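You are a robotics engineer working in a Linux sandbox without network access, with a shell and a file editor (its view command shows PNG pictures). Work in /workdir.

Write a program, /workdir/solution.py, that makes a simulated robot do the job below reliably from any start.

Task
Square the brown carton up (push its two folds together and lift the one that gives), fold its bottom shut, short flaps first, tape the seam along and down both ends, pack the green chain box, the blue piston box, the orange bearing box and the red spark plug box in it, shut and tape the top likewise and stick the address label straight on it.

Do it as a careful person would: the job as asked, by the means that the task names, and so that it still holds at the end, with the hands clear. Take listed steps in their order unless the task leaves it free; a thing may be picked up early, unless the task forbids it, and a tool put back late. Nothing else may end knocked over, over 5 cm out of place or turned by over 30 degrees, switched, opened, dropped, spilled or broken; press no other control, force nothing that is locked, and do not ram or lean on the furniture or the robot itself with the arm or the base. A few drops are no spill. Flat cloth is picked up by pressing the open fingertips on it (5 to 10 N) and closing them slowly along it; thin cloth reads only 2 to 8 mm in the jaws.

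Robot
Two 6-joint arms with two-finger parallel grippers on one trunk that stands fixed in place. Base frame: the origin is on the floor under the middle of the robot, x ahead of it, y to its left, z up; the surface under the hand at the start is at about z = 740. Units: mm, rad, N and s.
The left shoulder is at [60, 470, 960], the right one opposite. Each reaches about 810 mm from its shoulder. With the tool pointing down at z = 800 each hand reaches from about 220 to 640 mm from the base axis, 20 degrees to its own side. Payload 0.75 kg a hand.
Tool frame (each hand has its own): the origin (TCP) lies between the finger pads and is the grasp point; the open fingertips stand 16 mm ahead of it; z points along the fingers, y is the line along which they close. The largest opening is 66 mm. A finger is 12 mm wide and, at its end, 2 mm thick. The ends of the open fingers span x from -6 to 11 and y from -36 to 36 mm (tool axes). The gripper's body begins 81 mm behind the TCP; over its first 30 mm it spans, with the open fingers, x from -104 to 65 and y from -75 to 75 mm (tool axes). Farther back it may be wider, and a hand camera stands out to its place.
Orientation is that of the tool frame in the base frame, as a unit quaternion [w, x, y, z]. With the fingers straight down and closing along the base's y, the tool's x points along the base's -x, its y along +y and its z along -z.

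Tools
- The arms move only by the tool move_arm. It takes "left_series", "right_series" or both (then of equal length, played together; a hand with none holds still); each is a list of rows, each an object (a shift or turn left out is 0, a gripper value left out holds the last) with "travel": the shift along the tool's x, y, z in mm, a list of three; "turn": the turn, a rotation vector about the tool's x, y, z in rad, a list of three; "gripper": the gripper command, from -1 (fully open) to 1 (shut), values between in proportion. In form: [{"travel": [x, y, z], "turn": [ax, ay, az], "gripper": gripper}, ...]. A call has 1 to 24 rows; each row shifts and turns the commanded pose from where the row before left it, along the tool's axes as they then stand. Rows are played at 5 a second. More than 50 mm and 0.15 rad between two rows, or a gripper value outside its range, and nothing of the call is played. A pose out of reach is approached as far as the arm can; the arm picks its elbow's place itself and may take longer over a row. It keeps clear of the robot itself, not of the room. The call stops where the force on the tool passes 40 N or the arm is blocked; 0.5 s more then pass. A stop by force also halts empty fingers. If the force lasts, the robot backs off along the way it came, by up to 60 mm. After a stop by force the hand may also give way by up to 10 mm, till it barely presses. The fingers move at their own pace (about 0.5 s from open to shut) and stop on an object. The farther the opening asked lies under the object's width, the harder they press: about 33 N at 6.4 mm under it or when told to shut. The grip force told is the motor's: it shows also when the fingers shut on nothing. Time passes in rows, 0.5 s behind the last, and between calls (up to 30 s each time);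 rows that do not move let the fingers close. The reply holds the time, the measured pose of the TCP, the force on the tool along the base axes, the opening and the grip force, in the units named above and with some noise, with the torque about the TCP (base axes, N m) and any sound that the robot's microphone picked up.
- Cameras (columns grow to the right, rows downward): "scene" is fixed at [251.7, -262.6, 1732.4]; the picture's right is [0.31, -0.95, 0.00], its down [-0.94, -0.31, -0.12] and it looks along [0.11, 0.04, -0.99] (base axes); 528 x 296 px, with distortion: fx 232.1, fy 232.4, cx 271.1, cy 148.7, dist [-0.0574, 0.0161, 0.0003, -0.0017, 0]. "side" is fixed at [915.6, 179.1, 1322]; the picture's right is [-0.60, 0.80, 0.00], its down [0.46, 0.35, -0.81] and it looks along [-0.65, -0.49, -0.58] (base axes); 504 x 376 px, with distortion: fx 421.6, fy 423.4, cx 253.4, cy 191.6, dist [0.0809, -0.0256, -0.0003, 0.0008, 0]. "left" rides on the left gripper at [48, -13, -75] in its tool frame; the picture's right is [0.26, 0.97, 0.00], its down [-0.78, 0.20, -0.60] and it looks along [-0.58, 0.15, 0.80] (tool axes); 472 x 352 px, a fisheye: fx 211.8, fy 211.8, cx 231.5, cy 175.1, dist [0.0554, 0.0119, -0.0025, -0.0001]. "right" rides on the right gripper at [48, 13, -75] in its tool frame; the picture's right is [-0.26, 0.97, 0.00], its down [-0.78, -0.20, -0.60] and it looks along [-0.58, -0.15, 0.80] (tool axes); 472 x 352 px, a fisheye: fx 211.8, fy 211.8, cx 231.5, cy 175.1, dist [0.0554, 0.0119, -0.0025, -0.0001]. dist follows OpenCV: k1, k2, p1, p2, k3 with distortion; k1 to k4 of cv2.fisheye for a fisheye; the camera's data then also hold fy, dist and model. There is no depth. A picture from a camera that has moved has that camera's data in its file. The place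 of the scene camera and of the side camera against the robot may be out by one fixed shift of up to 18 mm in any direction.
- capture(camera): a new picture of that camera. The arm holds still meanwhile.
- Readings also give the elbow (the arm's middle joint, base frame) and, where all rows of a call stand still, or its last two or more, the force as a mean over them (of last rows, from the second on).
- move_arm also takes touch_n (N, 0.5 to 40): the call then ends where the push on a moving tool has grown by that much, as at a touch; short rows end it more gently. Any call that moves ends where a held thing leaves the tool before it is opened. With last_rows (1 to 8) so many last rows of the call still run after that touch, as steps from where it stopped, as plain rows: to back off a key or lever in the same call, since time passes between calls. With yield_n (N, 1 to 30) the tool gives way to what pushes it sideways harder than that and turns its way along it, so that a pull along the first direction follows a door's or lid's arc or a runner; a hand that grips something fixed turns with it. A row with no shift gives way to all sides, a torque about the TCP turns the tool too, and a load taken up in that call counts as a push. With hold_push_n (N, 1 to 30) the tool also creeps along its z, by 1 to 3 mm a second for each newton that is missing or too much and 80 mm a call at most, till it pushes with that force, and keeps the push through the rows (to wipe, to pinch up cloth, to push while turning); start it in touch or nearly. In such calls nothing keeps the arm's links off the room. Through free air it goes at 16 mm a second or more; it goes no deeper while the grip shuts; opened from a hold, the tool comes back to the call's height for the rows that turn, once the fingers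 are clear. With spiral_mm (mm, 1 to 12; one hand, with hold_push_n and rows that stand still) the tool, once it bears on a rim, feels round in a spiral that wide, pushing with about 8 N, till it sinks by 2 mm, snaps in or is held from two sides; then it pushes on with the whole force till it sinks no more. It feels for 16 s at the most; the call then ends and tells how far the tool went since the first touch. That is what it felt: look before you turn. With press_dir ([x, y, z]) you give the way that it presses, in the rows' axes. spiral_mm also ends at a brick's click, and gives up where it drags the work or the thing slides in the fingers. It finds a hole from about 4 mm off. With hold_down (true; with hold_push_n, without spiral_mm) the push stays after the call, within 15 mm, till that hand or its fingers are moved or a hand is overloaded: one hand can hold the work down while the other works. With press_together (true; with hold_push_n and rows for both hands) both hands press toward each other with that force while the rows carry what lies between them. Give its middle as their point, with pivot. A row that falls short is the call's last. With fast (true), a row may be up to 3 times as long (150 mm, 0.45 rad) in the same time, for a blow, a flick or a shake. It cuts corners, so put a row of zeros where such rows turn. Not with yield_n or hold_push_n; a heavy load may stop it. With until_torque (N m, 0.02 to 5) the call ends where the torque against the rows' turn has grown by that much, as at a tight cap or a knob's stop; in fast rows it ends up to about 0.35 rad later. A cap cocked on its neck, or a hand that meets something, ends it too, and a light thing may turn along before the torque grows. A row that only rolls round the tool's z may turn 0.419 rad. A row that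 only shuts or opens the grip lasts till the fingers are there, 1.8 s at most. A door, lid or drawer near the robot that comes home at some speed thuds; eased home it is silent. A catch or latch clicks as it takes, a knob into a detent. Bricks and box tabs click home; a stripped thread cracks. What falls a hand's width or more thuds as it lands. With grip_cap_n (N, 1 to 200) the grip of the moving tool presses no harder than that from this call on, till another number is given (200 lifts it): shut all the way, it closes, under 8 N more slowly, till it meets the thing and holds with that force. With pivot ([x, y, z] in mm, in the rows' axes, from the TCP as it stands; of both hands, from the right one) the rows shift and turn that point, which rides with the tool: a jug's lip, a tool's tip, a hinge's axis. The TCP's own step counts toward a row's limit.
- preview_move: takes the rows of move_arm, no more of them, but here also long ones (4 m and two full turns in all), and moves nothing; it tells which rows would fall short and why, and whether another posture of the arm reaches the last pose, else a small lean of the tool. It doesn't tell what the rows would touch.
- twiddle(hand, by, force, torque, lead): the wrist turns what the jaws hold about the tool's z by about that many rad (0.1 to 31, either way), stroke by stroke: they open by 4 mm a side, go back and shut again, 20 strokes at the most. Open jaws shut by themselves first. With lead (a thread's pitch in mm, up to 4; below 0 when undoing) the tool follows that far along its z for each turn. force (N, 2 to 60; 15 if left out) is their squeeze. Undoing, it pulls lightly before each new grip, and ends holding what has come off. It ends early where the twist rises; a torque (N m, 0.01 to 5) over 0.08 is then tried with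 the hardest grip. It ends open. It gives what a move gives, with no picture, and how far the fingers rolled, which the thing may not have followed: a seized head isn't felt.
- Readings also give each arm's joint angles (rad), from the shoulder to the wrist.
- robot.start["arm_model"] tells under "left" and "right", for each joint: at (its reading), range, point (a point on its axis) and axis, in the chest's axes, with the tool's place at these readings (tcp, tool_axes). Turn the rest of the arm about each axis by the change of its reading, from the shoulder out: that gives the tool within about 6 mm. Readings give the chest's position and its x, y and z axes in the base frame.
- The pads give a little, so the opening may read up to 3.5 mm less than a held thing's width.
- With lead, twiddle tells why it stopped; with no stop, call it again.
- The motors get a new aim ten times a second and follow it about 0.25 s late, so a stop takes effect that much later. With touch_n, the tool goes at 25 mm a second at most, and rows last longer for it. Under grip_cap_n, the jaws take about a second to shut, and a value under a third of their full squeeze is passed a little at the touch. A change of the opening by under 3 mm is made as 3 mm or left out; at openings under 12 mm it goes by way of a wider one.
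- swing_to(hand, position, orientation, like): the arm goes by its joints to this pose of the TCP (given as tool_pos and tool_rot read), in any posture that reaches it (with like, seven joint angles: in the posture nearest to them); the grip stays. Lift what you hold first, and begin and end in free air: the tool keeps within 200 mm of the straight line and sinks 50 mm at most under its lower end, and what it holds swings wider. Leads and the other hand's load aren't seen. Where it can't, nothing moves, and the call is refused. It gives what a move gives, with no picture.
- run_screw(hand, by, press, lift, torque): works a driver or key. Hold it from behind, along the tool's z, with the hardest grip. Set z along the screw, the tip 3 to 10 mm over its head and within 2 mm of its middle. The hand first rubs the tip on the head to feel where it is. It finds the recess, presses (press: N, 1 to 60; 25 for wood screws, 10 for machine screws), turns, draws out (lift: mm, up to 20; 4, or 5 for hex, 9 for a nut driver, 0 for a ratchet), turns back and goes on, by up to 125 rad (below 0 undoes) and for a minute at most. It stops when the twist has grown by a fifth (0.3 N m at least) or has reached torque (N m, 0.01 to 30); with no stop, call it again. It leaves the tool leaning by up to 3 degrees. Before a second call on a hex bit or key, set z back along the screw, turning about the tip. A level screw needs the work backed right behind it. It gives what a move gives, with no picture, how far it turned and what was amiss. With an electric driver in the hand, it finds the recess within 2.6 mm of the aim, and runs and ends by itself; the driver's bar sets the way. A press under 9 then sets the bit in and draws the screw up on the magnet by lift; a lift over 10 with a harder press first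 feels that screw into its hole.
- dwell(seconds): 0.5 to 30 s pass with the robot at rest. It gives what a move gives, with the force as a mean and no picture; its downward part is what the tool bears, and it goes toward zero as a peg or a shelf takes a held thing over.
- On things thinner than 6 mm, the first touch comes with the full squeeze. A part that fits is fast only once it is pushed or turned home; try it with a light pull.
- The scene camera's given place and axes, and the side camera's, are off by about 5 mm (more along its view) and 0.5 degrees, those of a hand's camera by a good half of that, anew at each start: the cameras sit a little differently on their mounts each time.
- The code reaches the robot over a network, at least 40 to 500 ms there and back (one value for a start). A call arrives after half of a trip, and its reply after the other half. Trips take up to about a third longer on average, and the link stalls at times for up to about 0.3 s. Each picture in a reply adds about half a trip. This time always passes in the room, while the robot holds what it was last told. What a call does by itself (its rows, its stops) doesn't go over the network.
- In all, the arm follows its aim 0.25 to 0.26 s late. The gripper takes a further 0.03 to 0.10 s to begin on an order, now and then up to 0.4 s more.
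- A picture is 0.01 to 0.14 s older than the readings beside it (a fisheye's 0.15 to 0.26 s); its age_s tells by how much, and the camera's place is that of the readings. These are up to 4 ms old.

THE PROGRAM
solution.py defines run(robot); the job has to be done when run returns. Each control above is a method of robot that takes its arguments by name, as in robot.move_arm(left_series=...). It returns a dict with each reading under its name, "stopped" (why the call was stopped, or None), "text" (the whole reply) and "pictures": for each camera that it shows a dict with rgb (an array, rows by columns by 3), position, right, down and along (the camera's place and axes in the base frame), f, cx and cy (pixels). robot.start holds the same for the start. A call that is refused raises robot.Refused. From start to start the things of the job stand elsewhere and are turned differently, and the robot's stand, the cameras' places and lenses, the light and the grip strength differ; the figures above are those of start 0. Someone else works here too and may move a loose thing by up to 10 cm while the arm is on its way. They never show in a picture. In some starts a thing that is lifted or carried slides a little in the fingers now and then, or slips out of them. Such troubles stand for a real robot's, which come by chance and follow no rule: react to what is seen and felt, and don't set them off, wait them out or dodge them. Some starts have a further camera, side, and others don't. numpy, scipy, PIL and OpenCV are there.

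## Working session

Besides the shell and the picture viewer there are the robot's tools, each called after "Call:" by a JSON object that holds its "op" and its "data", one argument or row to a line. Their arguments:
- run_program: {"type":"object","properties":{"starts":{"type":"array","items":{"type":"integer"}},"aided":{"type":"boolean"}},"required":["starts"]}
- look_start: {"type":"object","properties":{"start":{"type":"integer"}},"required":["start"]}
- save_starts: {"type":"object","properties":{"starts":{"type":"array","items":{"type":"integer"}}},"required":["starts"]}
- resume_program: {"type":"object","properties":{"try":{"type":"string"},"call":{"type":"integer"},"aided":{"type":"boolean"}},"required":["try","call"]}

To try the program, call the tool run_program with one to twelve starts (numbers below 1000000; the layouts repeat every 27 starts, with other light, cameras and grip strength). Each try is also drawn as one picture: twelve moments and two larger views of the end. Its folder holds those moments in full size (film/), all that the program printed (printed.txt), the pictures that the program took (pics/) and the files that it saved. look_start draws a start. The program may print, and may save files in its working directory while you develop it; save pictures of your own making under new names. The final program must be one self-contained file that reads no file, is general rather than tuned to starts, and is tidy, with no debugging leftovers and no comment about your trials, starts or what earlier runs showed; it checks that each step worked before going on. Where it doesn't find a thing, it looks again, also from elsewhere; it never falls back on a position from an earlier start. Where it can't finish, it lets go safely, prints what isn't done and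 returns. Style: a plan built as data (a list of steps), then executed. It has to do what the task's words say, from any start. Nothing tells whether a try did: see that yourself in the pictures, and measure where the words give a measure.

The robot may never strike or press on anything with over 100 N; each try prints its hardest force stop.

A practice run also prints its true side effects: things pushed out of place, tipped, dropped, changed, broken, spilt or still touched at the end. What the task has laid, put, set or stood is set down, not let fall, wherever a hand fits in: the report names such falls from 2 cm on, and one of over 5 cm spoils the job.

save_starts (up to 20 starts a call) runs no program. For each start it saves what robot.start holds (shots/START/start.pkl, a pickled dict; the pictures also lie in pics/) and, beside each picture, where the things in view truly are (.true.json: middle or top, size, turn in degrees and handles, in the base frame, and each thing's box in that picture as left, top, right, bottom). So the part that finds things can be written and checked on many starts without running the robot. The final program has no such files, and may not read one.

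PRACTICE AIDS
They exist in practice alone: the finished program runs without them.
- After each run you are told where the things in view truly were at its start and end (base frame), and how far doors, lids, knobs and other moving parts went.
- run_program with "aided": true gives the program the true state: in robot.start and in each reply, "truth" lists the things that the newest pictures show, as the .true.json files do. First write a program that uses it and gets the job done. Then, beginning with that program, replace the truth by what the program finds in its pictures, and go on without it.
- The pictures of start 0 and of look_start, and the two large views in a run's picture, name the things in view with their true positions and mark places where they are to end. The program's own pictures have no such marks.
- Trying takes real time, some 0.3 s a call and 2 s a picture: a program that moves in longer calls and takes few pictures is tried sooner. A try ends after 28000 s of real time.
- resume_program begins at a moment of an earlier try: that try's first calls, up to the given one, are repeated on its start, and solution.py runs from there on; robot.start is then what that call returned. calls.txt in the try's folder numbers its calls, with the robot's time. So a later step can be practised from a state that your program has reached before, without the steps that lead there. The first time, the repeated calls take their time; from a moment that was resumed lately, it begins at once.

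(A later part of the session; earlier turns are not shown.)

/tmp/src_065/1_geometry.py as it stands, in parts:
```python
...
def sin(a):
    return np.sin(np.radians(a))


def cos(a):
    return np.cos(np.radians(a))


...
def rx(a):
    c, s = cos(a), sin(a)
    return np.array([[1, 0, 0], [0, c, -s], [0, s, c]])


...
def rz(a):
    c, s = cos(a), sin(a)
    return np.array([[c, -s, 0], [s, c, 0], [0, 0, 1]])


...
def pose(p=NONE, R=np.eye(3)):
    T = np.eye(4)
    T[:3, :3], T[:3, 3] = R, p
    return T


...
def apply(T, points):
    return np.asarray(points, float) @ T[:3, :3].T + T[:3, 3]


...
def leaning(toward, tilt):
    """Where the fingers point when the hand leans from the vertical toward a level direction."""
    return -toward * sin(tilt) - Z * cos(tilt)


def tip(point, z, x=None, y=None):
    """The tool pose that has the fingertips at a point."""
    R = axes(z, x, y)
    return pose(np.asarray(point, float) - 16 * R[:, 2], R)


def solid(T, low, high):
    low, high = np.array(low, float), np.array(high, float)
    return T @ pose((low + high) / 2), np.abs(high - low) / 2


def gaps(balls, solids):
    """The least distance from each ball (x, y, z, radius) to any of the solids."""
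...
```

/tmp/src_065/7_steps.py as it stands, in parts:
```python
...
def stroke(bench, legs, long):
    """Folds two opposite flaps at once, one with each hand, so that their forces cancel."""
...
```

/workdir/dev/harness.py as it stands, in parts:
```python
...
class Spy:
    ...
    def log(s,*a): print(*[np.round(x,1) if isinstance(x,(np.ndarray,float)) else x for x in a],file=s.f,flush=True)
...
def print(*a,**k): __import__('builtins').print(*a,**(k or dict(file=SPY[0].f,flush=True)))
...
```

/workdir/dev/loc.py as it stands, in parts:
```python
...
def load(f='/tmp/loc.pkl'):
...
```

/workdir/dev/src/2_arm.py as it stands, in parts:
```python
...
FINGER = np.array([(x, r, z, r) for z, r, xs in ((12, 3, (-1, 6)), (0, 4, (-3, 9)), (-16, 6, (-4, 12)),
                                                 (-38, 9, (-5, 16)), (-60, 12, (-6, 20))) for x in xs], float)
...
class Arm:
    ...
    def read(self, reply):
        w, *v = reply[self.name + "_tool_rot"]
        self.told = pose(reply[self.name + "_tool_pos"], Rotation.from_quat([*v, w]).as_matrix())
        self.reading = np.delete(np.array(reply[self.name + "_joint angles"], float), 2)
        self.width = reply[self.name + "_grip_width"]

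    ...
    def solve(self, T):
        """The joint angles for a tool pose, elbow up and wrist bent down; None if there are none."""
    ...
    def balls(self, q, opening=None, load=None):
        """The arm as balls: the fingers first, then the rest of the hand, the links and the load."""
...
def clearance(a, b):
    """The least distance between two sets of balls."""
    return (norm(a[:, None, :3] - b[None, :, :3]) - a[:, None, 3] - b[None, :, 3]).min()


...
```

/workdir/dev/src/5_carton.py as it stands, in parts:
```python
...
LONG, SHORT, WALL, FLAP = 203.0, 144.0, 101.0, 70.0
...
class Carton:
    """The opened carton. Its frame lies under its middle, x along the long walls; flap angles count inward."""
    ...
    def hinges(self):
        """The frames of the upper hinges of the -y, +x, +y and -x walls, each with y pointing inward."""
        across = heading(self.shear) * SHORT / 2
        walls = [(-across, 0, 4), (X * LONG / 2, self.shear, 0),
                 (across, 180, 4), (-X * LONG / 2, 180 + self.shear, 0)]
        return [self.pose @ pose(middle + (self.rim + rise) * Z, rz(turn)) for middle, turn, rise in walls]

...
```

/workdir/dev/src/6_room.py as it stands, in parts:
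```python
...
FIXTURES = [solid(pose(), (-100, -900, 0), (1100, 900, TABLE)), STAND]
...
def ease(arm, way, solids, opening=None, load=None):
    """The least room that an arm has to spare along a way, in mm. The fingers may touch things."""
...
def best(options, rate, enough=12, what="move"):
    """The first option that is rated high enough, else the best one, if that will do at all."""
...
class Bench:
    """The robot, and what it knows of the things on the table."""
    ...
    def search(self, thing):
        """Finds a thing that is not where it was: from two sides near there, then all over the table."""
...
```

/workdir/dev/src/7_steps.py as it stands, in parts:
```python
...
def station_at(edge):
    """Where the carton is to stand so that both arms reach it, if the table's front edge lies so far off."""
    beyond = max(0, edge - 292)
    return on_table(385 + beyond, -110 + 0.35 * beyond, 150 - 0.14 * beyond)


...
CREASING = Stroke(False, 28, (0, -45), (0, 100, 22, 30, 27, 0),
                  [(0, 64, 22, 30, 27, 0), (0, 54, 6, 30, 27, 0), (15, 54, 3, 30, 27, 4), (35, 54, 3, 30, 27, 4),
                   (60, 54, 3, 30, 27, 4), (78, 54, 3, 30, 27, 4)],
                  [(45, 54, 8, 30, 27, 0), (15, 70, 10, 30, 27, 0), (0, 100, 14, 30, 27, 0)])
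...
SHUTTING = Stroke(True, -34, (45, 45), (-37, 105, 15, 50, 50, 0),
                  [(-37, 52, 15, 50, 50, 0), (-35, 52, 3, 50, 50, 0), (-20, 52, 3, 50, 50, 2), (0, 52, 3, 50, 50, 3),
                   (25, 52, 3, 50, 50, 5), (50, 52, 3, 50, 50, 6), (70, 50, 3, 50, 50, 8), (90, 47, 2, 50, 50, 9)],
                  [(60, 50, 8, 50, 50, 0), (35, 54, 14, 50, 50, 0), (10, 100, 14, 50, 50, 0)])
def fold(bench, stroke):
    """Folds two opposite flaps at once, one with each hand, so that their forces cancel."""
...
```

```bash
cd /workdir; cat > dev/tapes <<'EOF'
#!/usr/bin/env python
"""tapes <run prefix>: one block per tape run: misses along/z for each leg"""
import glob,sys,re,math
for p in sys.argv[1:]:
  for d in sorted(glob.glob('/workdir/runs/%s*'%p)):
    L=open(d+'/log.txt').read().split('\n'); on=False; yaw=148
    for l in L:
        m=re.search(r'locate .* y(-?\d+) shear',l)
        if m: yaw=int(m.group(1))
        if l.startswith('== tape'): on=True; st=[]; name=l[12:15]; es=[]
        elif on and l.startswith('=='): on=False; print(d[-7:],name,yaw,st[-1] if st else '','|',' '.join(es))
        elif on:
            m=re.search(r'steer x(\S+) z(\S+) model (\S+) seen (\S+)',l)
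            if m: st.append('z%s'%(m.group(2)))
            m=re.match(r'#\d+ \d+s R \[.*?\] e\[(.*?)\](.*)',l)
            if m and st:
                e=[int(x) for x in m.group(1).split()]; s=m.group(2); a=e[0]*math.cos(math.radians(yaw))+e[1]*math.sin(math.radians(yaw))
                es.append('%.0f/%d%s'%(a,e[2],'R'*s.count('rip')+'S'*s.count('snap')))
            if re.match(r'#\d+ \d+s L',l) and st and es and es[-1]!='|': es.append('|')
        if l.startswith('   cover'): print('       ',l.strip()[6:])
EOF
dev/tapes 071 073
```

```text
start58 bot 151 z20 | -1/-2 -0/-5R 1/2R -3/-7 -2/-1R 1/2R 3/2RR 3/2R | -2/1RRR 0/-3 3/-6R -2/-1 3/-8R 2/0R 3/-4 4/-2S |
        1499999999999996 99999999999999999999999999998 9999999950000000
start64 bot 151 z23 | 0/-2 -2/-6R 1/3R -3/-10 -2/1R 4/3RR 4/4R 5/4R | -3/3RR 0/-3 4/-6R -1/-2 5/-9R 2/-1R 4/-3R 4/-2S |
        1599999999999999 99999999999999999999999999999 9999999999999910
start66 bot 145 z15 | -2/-8 -3/-7R -2/-4R -4/-8R -4/-5 4/-4RR 4/-3R 4/-4R | -1/-4RR -2/-9R 2/-13R -1/-8 1/-13R -1/-1 1/-7 4/-4S |
        0000027999999995 19999999999999999999999999999 9999200000000000
start66 bot 149 z5 | -3/-2 -5/-7R 22/2R -3/-8 -4/-16 3/-14 5/-14 5/-14S | 2/-12 -3/-8R -2/-13 -1/-4 -4/-6 -3/11 3/-5 4/-2S |
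        0000016999999997 29999999999999999999999999999 9999300000000000
start66 bot 146 z18 | -4/-8 -7/-4R -6/-4R -5/-5R -7/-5 6/-1R 4/-1R 3/-1R | -2/-1RRR -3/-5 3/-9R -1/-3 0/-9R 0/-1 2/-4 4/-5S |
        0000026999999996 16999999999999999999999999999 9999500000000000
start66 bot 149 z16 | -2/-15 -4/-11R -4/-13R -3/-13 -7/-5R -21/-1 2/-2R 2/-2R | -2/-5RRR -5/-14 -6/-15R -5/-16 -3/-20R -5/-13 1/-13 3/-11S |
        6999999999999964 28999999999999999999999999999 9999300000000000
start66 top 150 z18 | -0/-7 -0/-10R 1/-12R -3/-13 -3/-2R 0/0RR 1/0R 0/0RR | -6/-6RR -7/-15 -6/-16R -6/-15 4/-19R 2/-12R -1/-15S 3/-19 |
        8999999999999975 99999999999999999999999999999 9999999999999999
start72 bot 150 z15 | -0/0 -4/-5R -0/-3R -2/-8R -1/-6 4/-4R 5/-4RR 5/-3R | 0/-4RRR -2/-7 6/-13R -1/-8 5/-14R 4/-5R 3/-9S 5/-6 |
        0000015999999999 99999999999999999999999999999 9999999980000000
start72 top 149 z15 | 2/0 1/-5R 2/-6R 2/-6 1/-5R 6/-3RR 7/-3R 7/-3RR | -1/-3RRR -2/-7R 3/-14 -1/-8 6/-14R 5/-3R 5/-9S 8/-13 |
        9831126999999999 19999999999999999999999999999 9999999994000039
start59 bot 150 z13 | -2/-3 -2/-6R 6/6R -3/-6 -2/-7 4/-5R 4/-5RR 5/-5R | -1/-5RRR -1/-6 3/-9R -1/-5 5/-10R 4/-3R 4/-6S 5/-4 |
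        2699999999999999 99999999999999999999999999999 9999999999999900
start62 bot 145 z14 | -3/-1 -4/-6R -2/-2R -6/-7R -4/-7 3/-4RR 3/-5R 3/-4R | -2/-5RRR -3/-4 3/-7R -1/0 5/-10R 2/0R 2/-6S 2/0 |
        1599999999999999 79999999999999999999999999999 9999999999999920
start62 top 148 z3 | -3/-2 -5/-7R 18/-2R -5/-9 -4/-12 3/-15 4/-16 4/-15S | -2/-12 -6/-7R -6/-13 -5/-4 -10/-4R -19/10 -11/23RR 0/-7S |
        9999999999999999 99800000000000000000000079999 9999300000999999
start62 top 146 z3 | -3/0 -5/-5R 19/-1R -4/-7 -5/-11 4/-16 5/-16 3/-16S | -1/-12 -5/-6R -3/-13 -3/-4 -6/-6R 1/14 1/-5S 2/-7 |
        9999999999999999 99600000000000000000000079999 9999200000999999
start62 top 144 z5 | -3/-1 -6/-4R 20/0R -5/-8 -5/-11 3/-14 4/-14 3/-14S | -3/-12 -6/-6R -5/-14 -4/-5 -7/-6R 1/13 -2/-6RSS 2/-8 |
        9999999999999999 99300000000000000000000099999 9999999985999999
start62 top 141 z4 | -5/-1 -7/-4R 21/-2R -6/-6 -6/-11 2/-16 3/-16 4/-14S | -3/-13 -6/-7R -5/-12 -5/-3 -10/-4R -5/14 -11/23RR 1/-8S |
        9999999999999999 99600000000000000000000089999 9999999994999999
start65 bot 146 z16 | -3/-4 -2/-3R -1/1R -4/-6R -4/-6 2/-3RR 3/-3R 4/-2R | -3/-1RR -1/-4 4/-8R -1/-2 8/-8R 5/0R 1/-3S 4/0 |
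        5999999999999995 99999999999999999999999999999 9999999999999960
start68 bot 152 z8 | -3/-9 -2/-8R 3/0R -3/-9 -4/-13 4/-12R 4/-12 3/-11 | 0/-8R -3/-6RRR -0/-11 -2/-4 1/-7R -3/-2R 1/-5S 2/-1 |
        0000039999999999 79999994000000000999999999999 9999999999999993
start68 bot 152 z9 | -3/-11 -2/-6R 5/1R -4/-8 -4/-14 3/-11 3/-10 4/-9S | -1/-7R -2/-6R 2/-11R -1/-4 5/-8R 2/-1R 0/-4S 2/-1 |
        0000049999999998 79999994000000000999999999999 9999999999999991
start68 bot 149 z21 | -4/-10 -4/-7R -4/-2R -5/-7 -5/-2R -0/1RR 1/1R 3/2R | -5/1RR -3/-6 -0/-6R -1/-6 4/-9R 4/0R 1/-4S 2/-4 |
        5999999999999997 49999999999999999999999999999 9999999999999992
start69 bot 147 z17 | 1/1 -3/-5R -0/-1R -2/-7 -3/-2R 4/-1R 5/0R 5/-1R | -1/1RRR -1/-4 4/-6R 1/-3 4/-10R 5/-2 5/-6S 6/-3 |
        5999999999999994 39999999999999999999999999999 9999200000000000
start69 bot 152 z4 | -3/-2 -4/-5R 23/1R -3/-9 -3/-17 3/-15 4/-15 5/-15S | 3/-12 -3/-6R -1/-13 -1/-5 -3/-5R 4/13 3/-6S 5/-3 |
        7999999999999864 08999999999999999999999999999 9999600000000000
start69 bot 151 z15 | -0/-3 -4/-5R -1/1RR -4/-7 -4/-5 1/-4R 2/-4RR 2/-3R | -4/-1RRR -2/-4 3/-9R -2/-2 6/-10R 4/0R 2/-7S 4/-2 |
        4899999999999995 49999999999999999999999999999 9999999999999930
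start73 bot 146 z16 | -3/-2 -2/-6R -2/-2R -4/-7R -2/-6 3/-3RR 5/-2R 5/-3R | -1/-1RR 1/-6RR 7/-12R 1/-6 7/-10R 6/-2R 4/-5S 5/-1 |
        1599999999999999 39999999999999999999999999999 9999999999999930
```

```bash
cd /workdir; cat /tmp/k.py; cat dev/ed.py; cat dev/off.py | head -40; grep -n -A9 "== fold the top long" runs/073_start59/log.txt | head -30 | cut -c1-220;  grep -A6 "== fold the bottom long" runs/073_start59/log.txt | cut -c1-220; grep -A6 "== fold the top long" runs/073_start6[2589]/log.txt runs/073_start73/log.txt | grep " p\[" | cut -c1-220
```

```text
from off import *
class R: start=util.load(0)
b=Bench(R); L,Rr=b.arms
J=34
def hand(arm,hinge,angle,reach,gap,tilt,swing,side,sense):
    flap=hinge@pose(R=rx(-angle)); toward=rz(swing)@-hinge[:3,1]
    T=tip(apply(flap,(0,-gap,reach)),leaning(toward,tilt),y=-sense*(rz(side)@-hinge[:3,1]))
    return T@pose(sense*J/2*Y)
res=[]
ROWS=((-42,100,17),(-42,50,17),(0,50,3),(30,50,3),(55,50,3),(75,48,3),(90,46,3))
for edge,rim in ((200,168),(345,168),(200,100),(345,100)):
    c=Carton(station_at(edge),88,rim,(-40,88,-40,88)); H=c.hinges()[0::2]; opts=[]
    for arm,h in zip(b.arms,H):
        o=[]
        for tilt,swing,sense in product((30,40,45,50,55),(-30,-15,0,15,32,45),(1,-1)):
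          for side in {0,swing/2}:
            way=[hand(arm,h,*r,tilt,swing,side,sense) for r in ROWS]
            e=min(ease(arm,way,FIXTURES,J),ease(arm,way,replace(c,flaps=(88,88,88,88)).solids(),J))
            if e>6: o.append((e,tilt,swing,side,sense,[arm.balls(arm.solve(T),J) for T in way[3:]]))
        opts.append(o)
    r={(l[1:5],q[1:5]):(round(l[0]),round(q[0]),[round(clearance(x,y)) for x,y in zip(l[5],q[5])]) for l in opts[0] for q in opts[1]}
    res.append(r); print(edge,rim,len(opts[0]),len(opts[1]))
K=set.intersection(*map(set,res))

sc=lambda k:min(min(r[k][0],r[k][1],min(r[k][2])) for r in res)
for k in sorted(K,key=sc)[::-1][:14]: print(k,sc(k),res[0][k])
class F:
    def __init__(s,n):
        import glob; s.p=glob.glob('/workdir/dev/src/%s*'%n)[0] if isinstance(n,int) else n; s.s=open(s.p).read()
    def rep(s,a,b,all=False):
        assert a in s.s,a
        s.s=s.s.replace(a,b) if all else s.s.replace(a,b,1); open(s.p,'w').write(s.s)
    def cut(s,a,b,new):
        i=s.s.index(a); j=s.s.index(b,i) if b else len(s.s); s.s=s.s[:i]+new+s.s[j:]; open(s.p,'w').write(s.s)
"""offline helpers: rebuild views from a dump"""
import glob,sys,time,util
exec(''.join(open(f).read() for f in sorted(glob.glob('/workdir/dev/src/*.py'))))
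np.set_printoptions(suppress=True,precision=1,linewidth=200)
def replay(run,sel=None):
    d=util.dump(run); A={h:Arm(h,d['start']) for h in ('left','right')}; V=[]; tr=util.truth(int(run.split('start')[1])%27)
    for p in d['pics']:
        if p['cam'] in A and (sel is None or len(V)<sel):
            tr.update(p['truth'])
            for h in A: A[h].reading=p['q'][h]
            V.append(View(p['pic'],A[p['cam']],A['left' if p['cam']=='right' else 'right']))
            V[-1].rgb=p['pic']['rgb']
    return list(A.values()),V,tr
def composite(V,z,step=1.5,x=(150,850),y=(-700,450)):
    g=level_grid(x,y,z,step); S=0;W=1e-6
    for v in V:
        px=v.project(g); w=v.shows(px)*(300/norm(g-v.pose[:3,3]))**6; S=S+sample(v.rgb.astype(np.float32),px)*w[...,None]; W=W+w
    return (S/W[...,None]).astype(np.uint8)[::-1,::-1].copy()
import re
def bench_of(run,step=None):
    """Bench as it was at the end (or after a step) of a run, and its views"""
    import pickle
    H=open('/workdir/dev/harness.py').read(); exec(H[H.index('def _enc'):H.index('def key_of')],globals())
    run=run if run.startswith('/') else '/workdir/runs/'+run
    d=util.dump(run)
    class R: start=d['start']; Refused=Exception
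    b=Bench(R); st=d['state']
    if step: st=[s for s in pickle.load(open(run+'/snaps.pkl','rb'))['snaps'] if step in s['done']][0]['state']
    restore(b,st); b.d=d
    def view(n):
        p=[p for p in d['pics'] if p['n']==n][0]; keep=[(a.reading,a.opening) for a in b.arms]
        for a in b.arms: a.reading=p['q'][a.name]; a.opening=p['w'][a.name]
        a=getattr(b,p['cam']); v=View(p['pic'],a,b.rig.other(a)); v.rgb=p['pic']['rgb']; v.truth=p['truth']
        for a,k in zip(b.arms,keep): a.reading,a.opening=k
        return v
    b.view=view
    return b
def draw(v,solids,col=(0,255,0),img=None,lines=None):
    img=v.rgb.copy() if img is None else img
    P=(lines or edges(solids,4))[0]; P=P[~hidden(P,v.eye,solids)]
388:== fold the top long flaps (23 min)
389-#378 812s L [448  13 925] e[-2 -3 -1] w33.9 f14 R [ 323 -217  982] e[-1  2  4] w33.9 f4
390-#379 814s L [448  13 926] e[-2 -3  0] w33.9 f11 R [ 336 -222  931] e[2 1 5] w33.9 f5
391-#380 819s L [421 -83 887] e[30  7 33] p[ 0  0 -9] w37.5 f31 R [ 394 -115  856] e[1 1 3] p[ 0  0 -9] w33.6 f10
392-#381 821s L [412 -53 948] e[ 0 -1 -4] w33.6 f6 R [ 373 -151  954] e[0 3 2] w33.9 f6
393-#382 825s L [ 341  -11 1009] e[ 2  0 -3] w65.5 f7 R [ 352 -172 1028] e[ 0 -1  1] w66.1 f10
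394-   locate [ 379. -119.] y143 shear 90 flaps [ 4 82 46 88] k0.202 1.3s err [-4. -1.] 0.5 sh-2 fl[-1 -3  0  0]
395-!! TROUBLE Trouble('the long flaps did not fold over') ['fold_long_flaps:require(min(bench.carton.long) > 30, "the long fla']
396-   T#385 pic103 BB:90 BT:4 BW:91 FT:45 LT:87 LW:88 RB:89 RT:84 RW:88 | carton [340, -176, 792] y142.0 t90 | inside [384, -120, 748] y142.0 tNone
397-Could not fold the top long flaps: the long flaps did not fold over.
== fold the bottom long flaps (8 min)
#128 286s L [467   1 991] e[ 0 -2 -3] w33.9 f14 R [ 319 -217  995] e[0 1 1] w33.9 f4
#129 288s L [467   1 991] e[-1 -2 -3] w33.9 f13 R [ 324 -218  995] e[0 3 1] w33.9 f4
#130 293s L [ 402 -100  929] e[ 3 -1  8] p[ 0  0 -9] w33.0 f15 R [ 396 -118  925] e[3 1 4] p[ 0  0 -9] w33.6 f13
#131 296s L [ 423  -64 1016] e[ 0 -1 -4] w33.9 f6 R [ 369 -154 1017] e[ 1  2 -3] w33.9 f6
#132 299s L [ 344  -16 1078] e[ 2  1 -1] w65.8 f5 R [ 355 -176 1092] e[ 1  0 -3] w66.1 f5
   locate [ 402. -105.] y144 shear 88 flaps [47 86 46 90] k0.185 1.4s err [-3.  0.] 0.5 sh-1 fl[ 1 -2  0  2]
runs/073_start62/log.txt-#397 873s L [ 402 -104  861] e[ 4 -2  8] p[ 0  0 -9] w33.3 f15 R [ 399 -127  855] e[0 0 2] p[ 0  0 -9] w33.3 f12
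runs/073_start65/log.txt-#382 850s L [411 -91 884] e[22  3 30] p[ 0  0 -9] w37.6 f36 R [ 391 -120  855] e[0 1 2] p[ 0  0 -9] w33.1 f15
runs/073_start68/log.txt-#566 1259s L [415 -88 881] e[24  8 27] p[ 0  0 -9] w38.5 f35 R [ 391 -119  857] e[-2  3  4] p[ 0  0 -9] w32.9 f15
runs/073_start69/log.txt-#526 1141s L [404 -96 864] e[12  1 11] p[ 0  0 -9] w33.4 f18 R [ 394 -127  856] e[ 0 -4  3] p[ 0  0 -9] w31.9 f15
runs/073_start73/log.txt-#351 827s L [414 -85 883] e[22  6 29] p[ 0  0 -9] w37.8 f33 R [ 391 -114  857] e[-2  3  4] p[ 0  0 -9] w33.3 f16
```

```bash
cd /workdir; cat dev/src/6_room.py; cat dev/src/5_carton.py
```

```text
# ---------------------------------------------------------------- getting about in the room

STAND = solid(pose(), (-400, -700, 0), (170, 700, 835))
FIXTURES = [solid(pose(), (-100, -900, 0), (1100, 900, TABLE)), STAND]
REACH = norm(UPPER_ARM) + FOREARM


def overlook(x, y, z, toward, tilt):
    """A tool pose whose camera looks in a level direction, the fingers tilted that way from the vertical."""
    return pose((x, y, z), axes(leaning(heading(toward), -tilt), x=-heading(toward)))


def back(T, distance):
    return shift(T, -distance * T[:3, 2])


def ease(arm, way, solids, opening=None, load=None):
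    """The least room that an arm has to spare along a way, in mm. The fingers may touch things."""
    least, last = 99.0, None
    for aim in as_aims(way):
        q = arm.solve(aim.pose)
        if q is None or (last is not None and np.abs(q - last).max() > 1.7):
            return -99.0
        reserve = REACH - norm(back(aim.pose, HAND)[:3, 3] - arm.shoulder)
        strain = np.abs(arm.yielding(q, 0, aim.push)[2, 0]) if aim.push.any() else 0
        balls = arm.balls(q, opening, load)
        room = min(gaps(balls[TIPS:], solids).min(), gaps(balls, [STAND]).min() - 10)
        least, last = min(least, reserve, 150 * arm.slack(q), room, 1000 * (0.145 - strain)), q
        if least < -20:
            break
    return least


def best(options, rate, enough=12, what="move"):
    """The first option that is rated high enough, else the best one, if that will do at all."""
    rated = []
    for option in options:
        rated.append((rate(option), option))
        if rated[-1][0] >= enough:
            return option
    rating, option = max(rated, key=lambda pair: pair[0], default=(-99, None))
    if rating < 0:
        raise Trouble("there is no room or reach to " + what)
    return option


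def spaced(arm, corners):
    """Joint angles along a chain of straight legs, one for each row, slowing down at the end."""
    path = corners[:1]
    for a, b in zip(corners, corners[1:]):
        far, turn = apart(arm.forward(a), arm.forward(b))
        rows = int(max(np.abs(b - a).max() / 0.13, far / 38, turn / 0.125)) + 1
        path += [a + (b - a) * k for k in np.arange(1, rows + 1) / rows]
    return path[:-1] + [path[-2] + (path[-1] - path[-2]) * k for k in (0.6, 0.9, 1)]


def routes(arm, q, solids):
    """Ways to the joint angles q that keep off the solids, with the arm's balls along them; short ones first."""
    def detours(start):
        T = arm.forward(start)
        home = unit((arm.shoulder - T[:3, 3]) * [1, 1, 0])
        offsets = [rise * Z + out * home for rise, out in ((60, 0), (130, 30), (165, 0), (60, 120), (220, 110))]
        vias = [arm.solve(shift(T, offset)) for offset in [*offsets, -60 * T[:3, 2]]]
        vias += [start - [0, lift, -lift / 2, 0, 0, 0] for lift in (0.3, 0.55)]
        return [[]] + [[via] for via in vias if via is not None and arm.slack(via) > 0 and np.abs(via - start).max() < 1.5]

    def length(corners):
        return sum(np.abs(b - a) @ [3, 3, 2, 1, 1, 0.5] + 0.2 for a, b in zip(corners, corners[1:]))

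    rest = arm.solve(overlook(330, -330 * arm.side, 1090, 0, 0))
    plans = [[arm.aim, *out, *middle, *into, q]
             for out, middle, into in product(detours(arm.aim), ([], [rest]), detours(q))]
    room, tight = np.minimum(gaps(arm.balls(arm.aim), solids), gaps(arm.balls(q), solids)), []
    for corners in sorted(plans, key=length):
        path = spaced(arm, corners)
        balls = np.array([arm.balls(step) for step in path])
        least = gaps(balls, solids).min(0)
        if (least >= np.minimum(room, 28) - 3).all():
            yield path, balls
        elif (least >= np.minimum(room, 8) - 8).all():
            tight.append((max((np.minimum(room, 14) - least).max(), 5), path, balls))
    yield from (way[1:] for way in sorted(tight, key=lambda way: way[0]))


def timed(found, waits):
    """The arms' routes brought to one length, each after its wait."""
    length = max(waits[arm] + len(path) for arm, (path, _) in found.items())
    rows = {arm: (np.arange(length) - waits[arm]).clip(0, len(path) - 1) for arm, (path, _) in found.items()}
    return {arm: ([path[i] for i in rows[arm]], balls[rows[arm]]) for arm, (path, balls) in found.items()}


def passage(rig, goals, solids):
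    """Paths for the arms to their goals that keep off the solids and off each other; None if there are none."""
    ends = [[arm.balls(q) for q in (arm.aim, goals.get(arm, arm.aim))] for arm in rig.arms]
    margin = min(clearance(ends[0][0], ends[1][0]), max(clearance(ends[0][1], ends[1][1]), 8), 28) - 3
    makers = [routes(arm, goals[arm], solids) if arm in goals else iter([([arm.aim], arm.balls(arm.aim)[None])])
              for arm in rig.arms]
    known, tried = [[], []], set()
    for count in (1, 2, 5, 14):
        for found, maker in zip(known, makers):
            found += islice(maker, count - len(found))
        for i, j in sorted(set(product(*(range(len(found)) for found in known))) - tried, key=sum):
            tried.add((i, j))
            found = {rig.left: known[0][i], rig.right: known[1][j]}
            for first in [None, *(rig.arms if len(goals) > 1 else ())]:
                waits = {arm: len(found[first][0]) if first and arm is not first else 0 for arm in rig.arms}
                both = timed(found, waits)
                if all(clearance(a, b) >= margin for a, b in zip(both[rig.left][1], both[rig.right][1])):
                    return {arm: [(q, NONE) for q in both[arm][0][1:]] for arm in goals}
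    return None


def viewpoints(arm, point, distance, toward=None):
    """Tool poses from which the hand's camera sees a point well, the handiest first."""
    home = bearing(arm.shoulder - point) if toward is None else toward
    options = []
    for tilt, swing, roll in product((15, 28, 40, 52), (0, -35, 35), range(0, 360, 45)):
        R = axes(leaning(heading(home + swing), tilt), x=heading(home + roll))
        T = pose(point - R @ [-20, 0, distance], R)
        q = arm.solve(T)
        if q is not None:
            options.append((abs(tilt - 28) / 10 + abs(swing) / 35 + np.abs(q - arm.aim)[3:].sum(), T))
    return [T for _, T in sorted(options, key=lambda option: option[0])]


SURVEY = [((380, 300, 1000, 0, -20), (380, -420, 1010, 0, -20)),
          ((400, 130, 980, 50, -15), (420, -300, 980, -60, -15)),
          ((320, 20, 980, -55, 0), (330, -450, 960, 20, 15)),
          ((300, 150, 990, -20, -15), (300, -230, 990, 20, -15)),
          ((350, 330, 970, -70, 10), (320, -60, 970, 55, 0)),
          ((460, 200, 990, -130, -5), (460, -220, 990, 130, -5))]


class Bench:
    """The robot, and what it knows of the things on the table."""

    def __init__(self, robot):
        self.rig = Rig(robot)
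        self.left, self.right = self.arms = self.rig.arms
        self.move, self.slide, self.grip = self.rig.move, self.rig.slide, self.rig.grip
        self.gun, self.label, self.flat, self.leaflet = tape_gun(), address_label(), flat_carton(), poster()
        self.boxes = {name: small_box(name, *size) for name, size in BOXES.items()}
        self.loose = [self.gun, self.label, self.flat, *self.boxes.values()]
        self.carton = self.edge = self.spots = self.station = self.gun_place = None
        self.coming = None  # the carton as the present step is to leave it
        self.held = {}
        self.retry = 0  # how often the present step has failed before

    def things(self, *but):
        """The solids of the things that lie on the table."""
        things = [t for t in (*self.loose, self.leaflet) if t.pose is not None and t not in (*but, *self.held.values())]
        return [part for thing in things for part in thing.solids()]

    def solids(self, *but):
        carton = self.carton.solids() if self.carton and self.carton not in but else []
        return FIXTURES + self.things(*but) + carton

    def travel(self, poses, opening=None):
        """Brings the tools to these poses through free air."""
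        goals = {arm: arm.solve(as_aims(T)[0].pose) for arm, T in poses.items()}
        if any(q is None for q in goals.values()):
            raise Trouble("a pose is out of reach")
        grips = {arm: opening for arm in poses if opening is not None and arm not in self.held}
        for arm in grips:
            arm.opening = opening
        for arm, other in (self.arms, self.arms[::-1]):
            if other not in goals and other not in self.busy and clearance(
                    arm.balls(goals[arm]), other.balls(other.aim)) < 60:
                goals[other] = other.solve(self.resting(other))
        paths = passage(self.rig, goals, self.solids())
        if paths is None:
            raise Trouble("there is no free way for the arm")
        self.rig.play(paths, grips)
        for arm in paths:
            if arm.lost:
                arm.regain()
            elif not arm.load.weight:
                arm.learn()

    @property
    def busy(self):
        """The arms that hold something, or press on something."""
        return [arm for arm in self.arms if arm in self.held or arm.push.any()]

    def resting(self, arm):
        return overlook(320, -330 * arm.side, 1040, 0, 0)

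    def rest(self, *arms):
        self.travel({arm: self.resting(arm) for arm in arms}, OPEN)

    def observe(self, point, arms, distance=170, toward=None):
        """Pictures of a point, one from each of these hands."""
        poses, solids = {}, self.solids()
        for arm in arms:
            other = self.rig.other(arm)
            busy = other in poses or other in self.busy
            beside = other.balls(other.solve(poses[other]) if other in poses else other.aim)

            def rate(T):
                room = min(ease(arm, T, solids, OPEN), gaps(arm.balls(arm.solve(T), OPEN), solids).min() - 15)
                return min(room, clearance(arm.balls(arm.solve(T), OPEN), beside) - 25) if busy else room
            options = (T for far in (0, 70, 150) for T in viewpoints(arm, point, distance + far, toward))
            poses[arm] = best(options, rate, what="look")
        self.travel(poses, OPEN)
        return [self.rig.look(arm) for arm in arms]

    def sweep(self, rise=0):
        """Pictures of the whole table."""
        views = []
        for pair in SURVEY:
            self.travel({arm: shift(overlook(*entry), rise * Z) for arm, entry in zip(self.arms, pair)}, OPEN)
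            views += [self.rig.look(arm) for arm in self.arms]
        return views

    def taken(self, thing):
        """The solids of the other things, where this one cannot be."""
        return self.solids(thing, self.flat)[len(FIXTURES):]

    def search(self, thing):
        """Finds a thing that is not where it was: from two sides near there, then all over the table."""
        arm = min(self.arms, key=lambda a: norm(a.shoulder - thing.place))
        home = bearing(arm.shoulder - thing.place)
        views = [view for turn in (-50, 50) for view in self.observe(thing.place, [arm], 230, home + turn)]
        if not thing.find(views, 170, self.taken(thing)):
            if not thing.find(self.sweep(40), taken=self.taken(thing)):
                raise Trouble("the %s is not to be seen" % thing.name)

    def confirm(self, thing, views):
        """Finds a thing and the boxes round it anew in fresh pictures; tells whether they lie where they did."""
        places = {t: t.place for t in self.loose if t not in self.held.values() and (
            t is thing or t.name in self.boxes and norm(t.place - thing.place) < 150)}
        for box in places:
            if box is not thing:
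                box.find(views, 70, self.taken(box))
        if not thing.find(views, 15, self.taken(thing)):
            self.search(thing)
            return False
        return all(norm(t.place - place) < 12 for t, place in places.items())

    def locate(self, *guesses):
        """Looks at the carton, and fits its place and shape to the pictures. The first guess is the likeliest."""
        self.carton = guesses[0]
        for distance in (205, 280, 205):
            middle = np.mean([hinge[:3, 3] for hinge in self.carton.hinges()], 0)
            views = self.observe(middle + 12 * Z, self.arms[::-1], distance)
            placing = self.carton.pose @ inverse(guesses[0].pose)
            fit = likeliest(views, [replace(guess, pose=placing @ guess.pose) for guess in guesses])
            if fit.clarity > CLEAR:
                near, self.carton = apart(fit.carton.pose, self.carton.pose)[0] < 45, fit.carton
                if near:
                    return views
        raise Trouble("the carton is not to be seen as it should be")

    def check_carton(self, arm):
        """Glances at the carton from where the hand is, and looks for it anew if it is not in its place."""
        fit = settled([self.rig.look(arm)], self.carton)
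        print('   glance %.3f'%fit.clarity,apart(fit.carton.pose,self.carton.pose))
        if fit.clarity < CLEAR * 0.7:
            self.locate(self.carton)


# ---------------------------------------------------------------- the carton

LONG, SHORT, WALL, FLAP = 203.0, 144.0, 101.0, 70.0
ON_FLAPS, ON_BOTTOM = 168.0, 100.0  # height of the upper hinges while it stands on its top flaps, or upright


@dataclass(frozen=True, eq=False)
class Carton:
    """The opened carton. Its frame lies under its middle, x along the long walls; flap angles count inward."""
    pose: np.ndarray
    shear: float = 90.0
    rim: float = ON_FLAPS
    flaps: tuple = (0, 0, 0, 0)

    def hinges(self):
        """The frames of the upper hinges of the -y, +x, +y and -x walls, each with y pointing inward."""
        across = heading(self.shear) * SHORT / 2
        walls = [(-across, 0, 4), (X * LONG / 2, self.shear, 0),
                 (across, 180, 4), (-X * LONG / 2, 180 + self.shear, 0)]
        return [self.pose @ pose(middle + (self.rim + rise) * Z, rz(turn)) for middle, turn, rise in walls]

    def solids(self):
        """Each wall, followed by its upper flap."""
        parts = []
        for hinge, half, angle in zip(self.hinges(), [LONG / 2, SHORT / 2] * 2, self.flaps):
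            parts += [solid(hinge, (-half, -1.5, -self.rim), (half, 1.5, 0)),
                      solid(hinge @ pose(R=rx(-angle)), (3 - half, -1.5, 0), (half - 3, 1.5, FLAP))]
        return parts

    def lines(self, step):
        """The edges that show: neither a crease that is not bent, nor what the shut long flaps cover."""
        points, directions = edges(self.solids(), step)
        x, y, z = apply(inverse(self.pose), points).T
        keep = (min(self.long) < 80) | (np.abs(x) > 95) | (np.abs(y) > 70) | (z > self.rim + 2)
        for hinge, angle in zip(self.hinges(), self.flaps):
            keep &= (abs(angle) > 15) | (norm(apply(inverse(hinge), points)[:, 1:]) > 1)
        return points[keep], directions[keep]

    def point(self, x, y, z):
        """A point given in the carton's axes, its height counted from the rim."""
        return apply(self.pose, (x, y, self.rim + z))

    @property
    def along(self):
        return self.pose[:3, 0]

    @property
    def across(self):
        return self.pose[:3, 1]

    @property
    def stands(self):
        return self.pose[2, 2] > 0.5

    @property
    def long(self):
        return self.flaps[0::2]

    @property
    def short(self):
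        return self.flaps[1::2]

    def facing(self, along):
        """The same carton, its frame turned so that x points roughly this way."""
        if self.along @ along > 0:
            return self
        return replace(self, pose=self.pose @ pose(R=rz(180)), flaps=self.flaps[2:] + self.flaps[:2])

    def folded(self, long=None, short=None):
        """The carton with a pair of its flaps at another angle."""
        return replace(self, flaps=tuple(old if new is None else new for old, new in zip(self.flaps, [long, short] * 2)))


def on_table(x, y, turn):
    return pose((x, y, TABLE), rz(turn))


def lying(flat, shear):
    """The carton on its side, opened from the flat one's pose to this angle."""
    middle = (SHORT / 2 * cos(shear), FLAP + WALL / 2, 2 + SHORT / 2 * sin(shear))
    return Carton(flat @ pose(middle, rx(90)), shear)


def outline_of(views, carton, step=8):
    return Outline(views, "shade", carton.lines(step), carton.solids())


def flap_seen(views, carton, i):
    """The carton with this flap at the angle that the views show; in doubt it stays as it is."""
    def turned(angle):
        return replace(carton, flaps=(*carton.flaps[:i], angle, *carton.flaps[i + 1:]))

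    def free_edge(angle):
        hinge = carton.hinges()[i] @ pose(R=rx(-angle))
        points = apply(hinge, [(x, 0, FLAP) for x in np.linspace(-0.45, 0.45, 20) * (SHORT if i % 2 else LONG)])
        lines = points, np.tile(hinge[:3, 0], (len(points), 1))
        return Outline(views, "shade", lines, turned(angle).solids()).support([pose()], 2.2)[0]

    def whole(angle):
        doubt = 0.2 * min(abs(angle - carton.flaps[i]), 20)
        return outline_of(views, turned(angle)).support([pose()], 2.2)[0] - doubt
    rivals = sorted(range(-10, 101, 6) if i % 2 else range(-62, 67, 6), key=free_edge)[-3:]
    angle = max([carton.flaps[i], *rivals], key=whole)
    return turned(max(angle + np.array([0, -1.5, 1.5, -3, 3, -4.5, 4.5]), key=free_edge))


Fit = namedtuple("Fit", "support clarity carton")
CLEAR = 0.11  # the clarity of a fit that can be trusted


def settled(views, carton, afar=False):
    """The carton shifted and turned to where the views show its edges best."""
    outline, trials = outline_of(views, carton), [NONE]
    if afar:
        trials = [*outline.peaks(24, 8), *outline_of(views, carton, 20).peaks(117, 36, 9)]
    placing, support = outline.fit(trials)
    return Fit(support, support / (outline.length + 20), replace(carton, pose=placing @ carton.pose))


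def likeliest(views, guesses):
    """The carton as the views show it, starting from guesses at its shape and place."""
    def finest(cartons, afar=False):
        return max((settled(views, carton, afar) for carton in cartons), key=lambda fit: fit.support)
    fit = finest(guesses, True)
    if not fit.carton.stands:
        return fit
    if fit.clarity < 0.13:
        fit = finest([fit.carton] + [replace(c, shear=c.shear + more) for c in guesses for more in (-18, 18)], True)
    for changes in ((0, -6, 6), (0, -2.5, 2.5)):
        carton = fit.carton
        for i in (0, 2, 1, 3):
            if min(carton.long) < (30 if i % 2 else 80):
                carton = flap_seen(views, carton, i)
        fit = finest([replace(carton, shear=carton.shear + change) for change in changes])
    return fit
```

```bash
cd /workdir; cat > /tmp/k2.py <<'EOF'
from off import *
class R: start=util.load(0)
b=Bench(R)
def aim(stroke,hinges,i,angle,reach,gap,lt,rt,force,off=0):
    flap, inward = hinges[i] @ pose(R=rx(-angle)), hinges[i][:3, 1]
    facing = {"y": np.sign(stroke.jaws) * inward} if stroke.jaws else {"x": inward}
    ms=(0, 3, 6, 10, 15, 20)
    poses = [(m,tip(apply(flap, (off, -gap, reach)), leaning(rz(stroke.swings[i]) @ -inward, (lt,rt)[i] + m), **facing) @ pose(stroke.jaws / 2 * Y)) for m in ms]
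    return best(poses, lambda T: ease(b.arms[i], T[1], FIXTURES), 8, "fold the flaps")
def test(J,rows,off=0,base=SHUTTING,cases=((292,168),(292,100),(345,100))):
    st=base._replace(jaws=J)
    for edge,rim in cases:
        c=Carton(station_at(edge),90,rim,(-40,88,-40,88)); H=c.hinges()[0 if st.long else 1::2]; o=[]
        for r in rows:
            B=[];m=[];ms=[]
            for i,arm in enumerate(b.arms):
                mm,T=aim(st,H,i,*r,off=off); ms.append(mm); balls=arm.balls(arm.solve(T),abs(J)); B.append(balls)
                n=len(FINGER); inner=balls[:n] if J>0 else balls[n:2*n]
                half=LONG/2 if st.long else SHORT/2
                m.append(gaps(inner,[solid(H[i]@pose(R=rx(-r[0])),(-half,-1.5,0),(half,1.5,FLAP))]).min())
            o.append('%d:%d,%d/h%d%s'%(r[0],m[0],m[1],clearance(*B),'+%s'%ms if any(ms) else ''))
        print(J,off,edge,rim,' '.join(o))
if __name__=='__main__':
    test(-34,SHUTTING.fold[1:])
    new=[(-35, 57, 3, 50, 50, 0), (-20, 57, 3, 50, 50, 2), (0, 57, 3, 50, 50, 3),(25, 57, 3, 50, 50, 5), (50, 56, 3, 50, 50, 6), (70, 52, 3, 50, 50, 8), (90, 47, 2, 50, 50, 9)]
    for J in (-40,-46):
        for off in (0,-10,10): test(J,new,off,cases=((292,100),))
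    test(28,CREASING.fold[1:],base=CREASING); test(32,CREASING.fold[1:],base=CREASING,cases=((292,100),))
EOF
PYTHONPATH=dev dev/py /tmp/k2.py
```

```text
Traceback (most recent call last):
  File "/tmp/k2.py", line 1, in <module>
    from off import *
  File "/workdir/dev/off.py", line 2, in <module>
    import glob,sys,time,util
  File "/workdir/dev/util.py", line 1, in <module>
    import pickle, json, numpy as np, cv2
ModuleNotFoundError: No module named 'cv2'
```

```bash
cd /workdir; cat dev/py; dev/py /tmp/k2.py
```

```text
#!/bin/bash
PYTHONPATH=$PYTHONPATH:/workdir/dev exec python "$@"
-34 0 292 168 -35:19,19/h147 -20:15,15/h124 0:10,10/h90 25:8,8/h49 50:8,8/h24 70:9,9/h23 90:12,12/h23
-34 0 292 100 -35:19,19/h147 -20:15,15/h124 0:10,10/h90 25:8,8/h49 50:8,8/h24 70:9,9/h23 90:12,12/h23
-34 0 345 100 -35:19,19/h147 -20:15,15/h124 0:10,10/h90 25:8,8/h49 50:8,8/h24 70:9,9/h23 90:12,12/h23
-40 0 292 100 -35:25,25/h143 -20:22,22/h119 0:19,19/h82 25:18,18/h40 50:18,18/h27 70:17,17/h25 90:17,17/h26
-40 -10 292 100 -35:25,25/h140 -20:22,22/h115 0:19,19/h77 25:18,18/h29 50:18,18/h8 70:17,17/h16 90:17,17/h16
-40 10 292 100 -35:25,25/h149 -20:22,22/h125 0:19,19/h91 25:18,18/h56 50:18,18/h46 70:17,17/h39 90:17,17/h40
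-46 0 292 100 -35:30,30/h135 -20:27,27/h110 0:24,24/h74 25:23,23/h37 50:23,23/h33 70:21,21/h25 90:22,22/h26
-46 -10 292 100 -35:30,30/h131 -20:27,27/h105 0:24,24/h67 25:23,23/h22 50:23,23/h17 70:21,21/h16 90:22,22/h17
-46 10 292 100 -35:30,30/h141 -20:27,27/h118 0:24,24/h85 25:23,23/h55 50:23,23/h46 70:21,21/h40 90:22,22/h41
28 0 292 168 0:14,14/h141 15:14,13/h107 35:11,12/h72 60:12,10/h39 78:16,12/h25
28 0 292 100 0:14,14/h141 15:14,13/h107 35:11,12/h72 60:12,10/h39 78:16,12/h25
28 0 345 100 0:14,14/h141 15:14,13/h107 35:11,12/h72 60:12,10/h39 78:16,12/h25
32 0 292 100 0:18,18/h137 15:17,17/h103 35:15,15/h68 60:16,14/h35 78:19,15/h22
```

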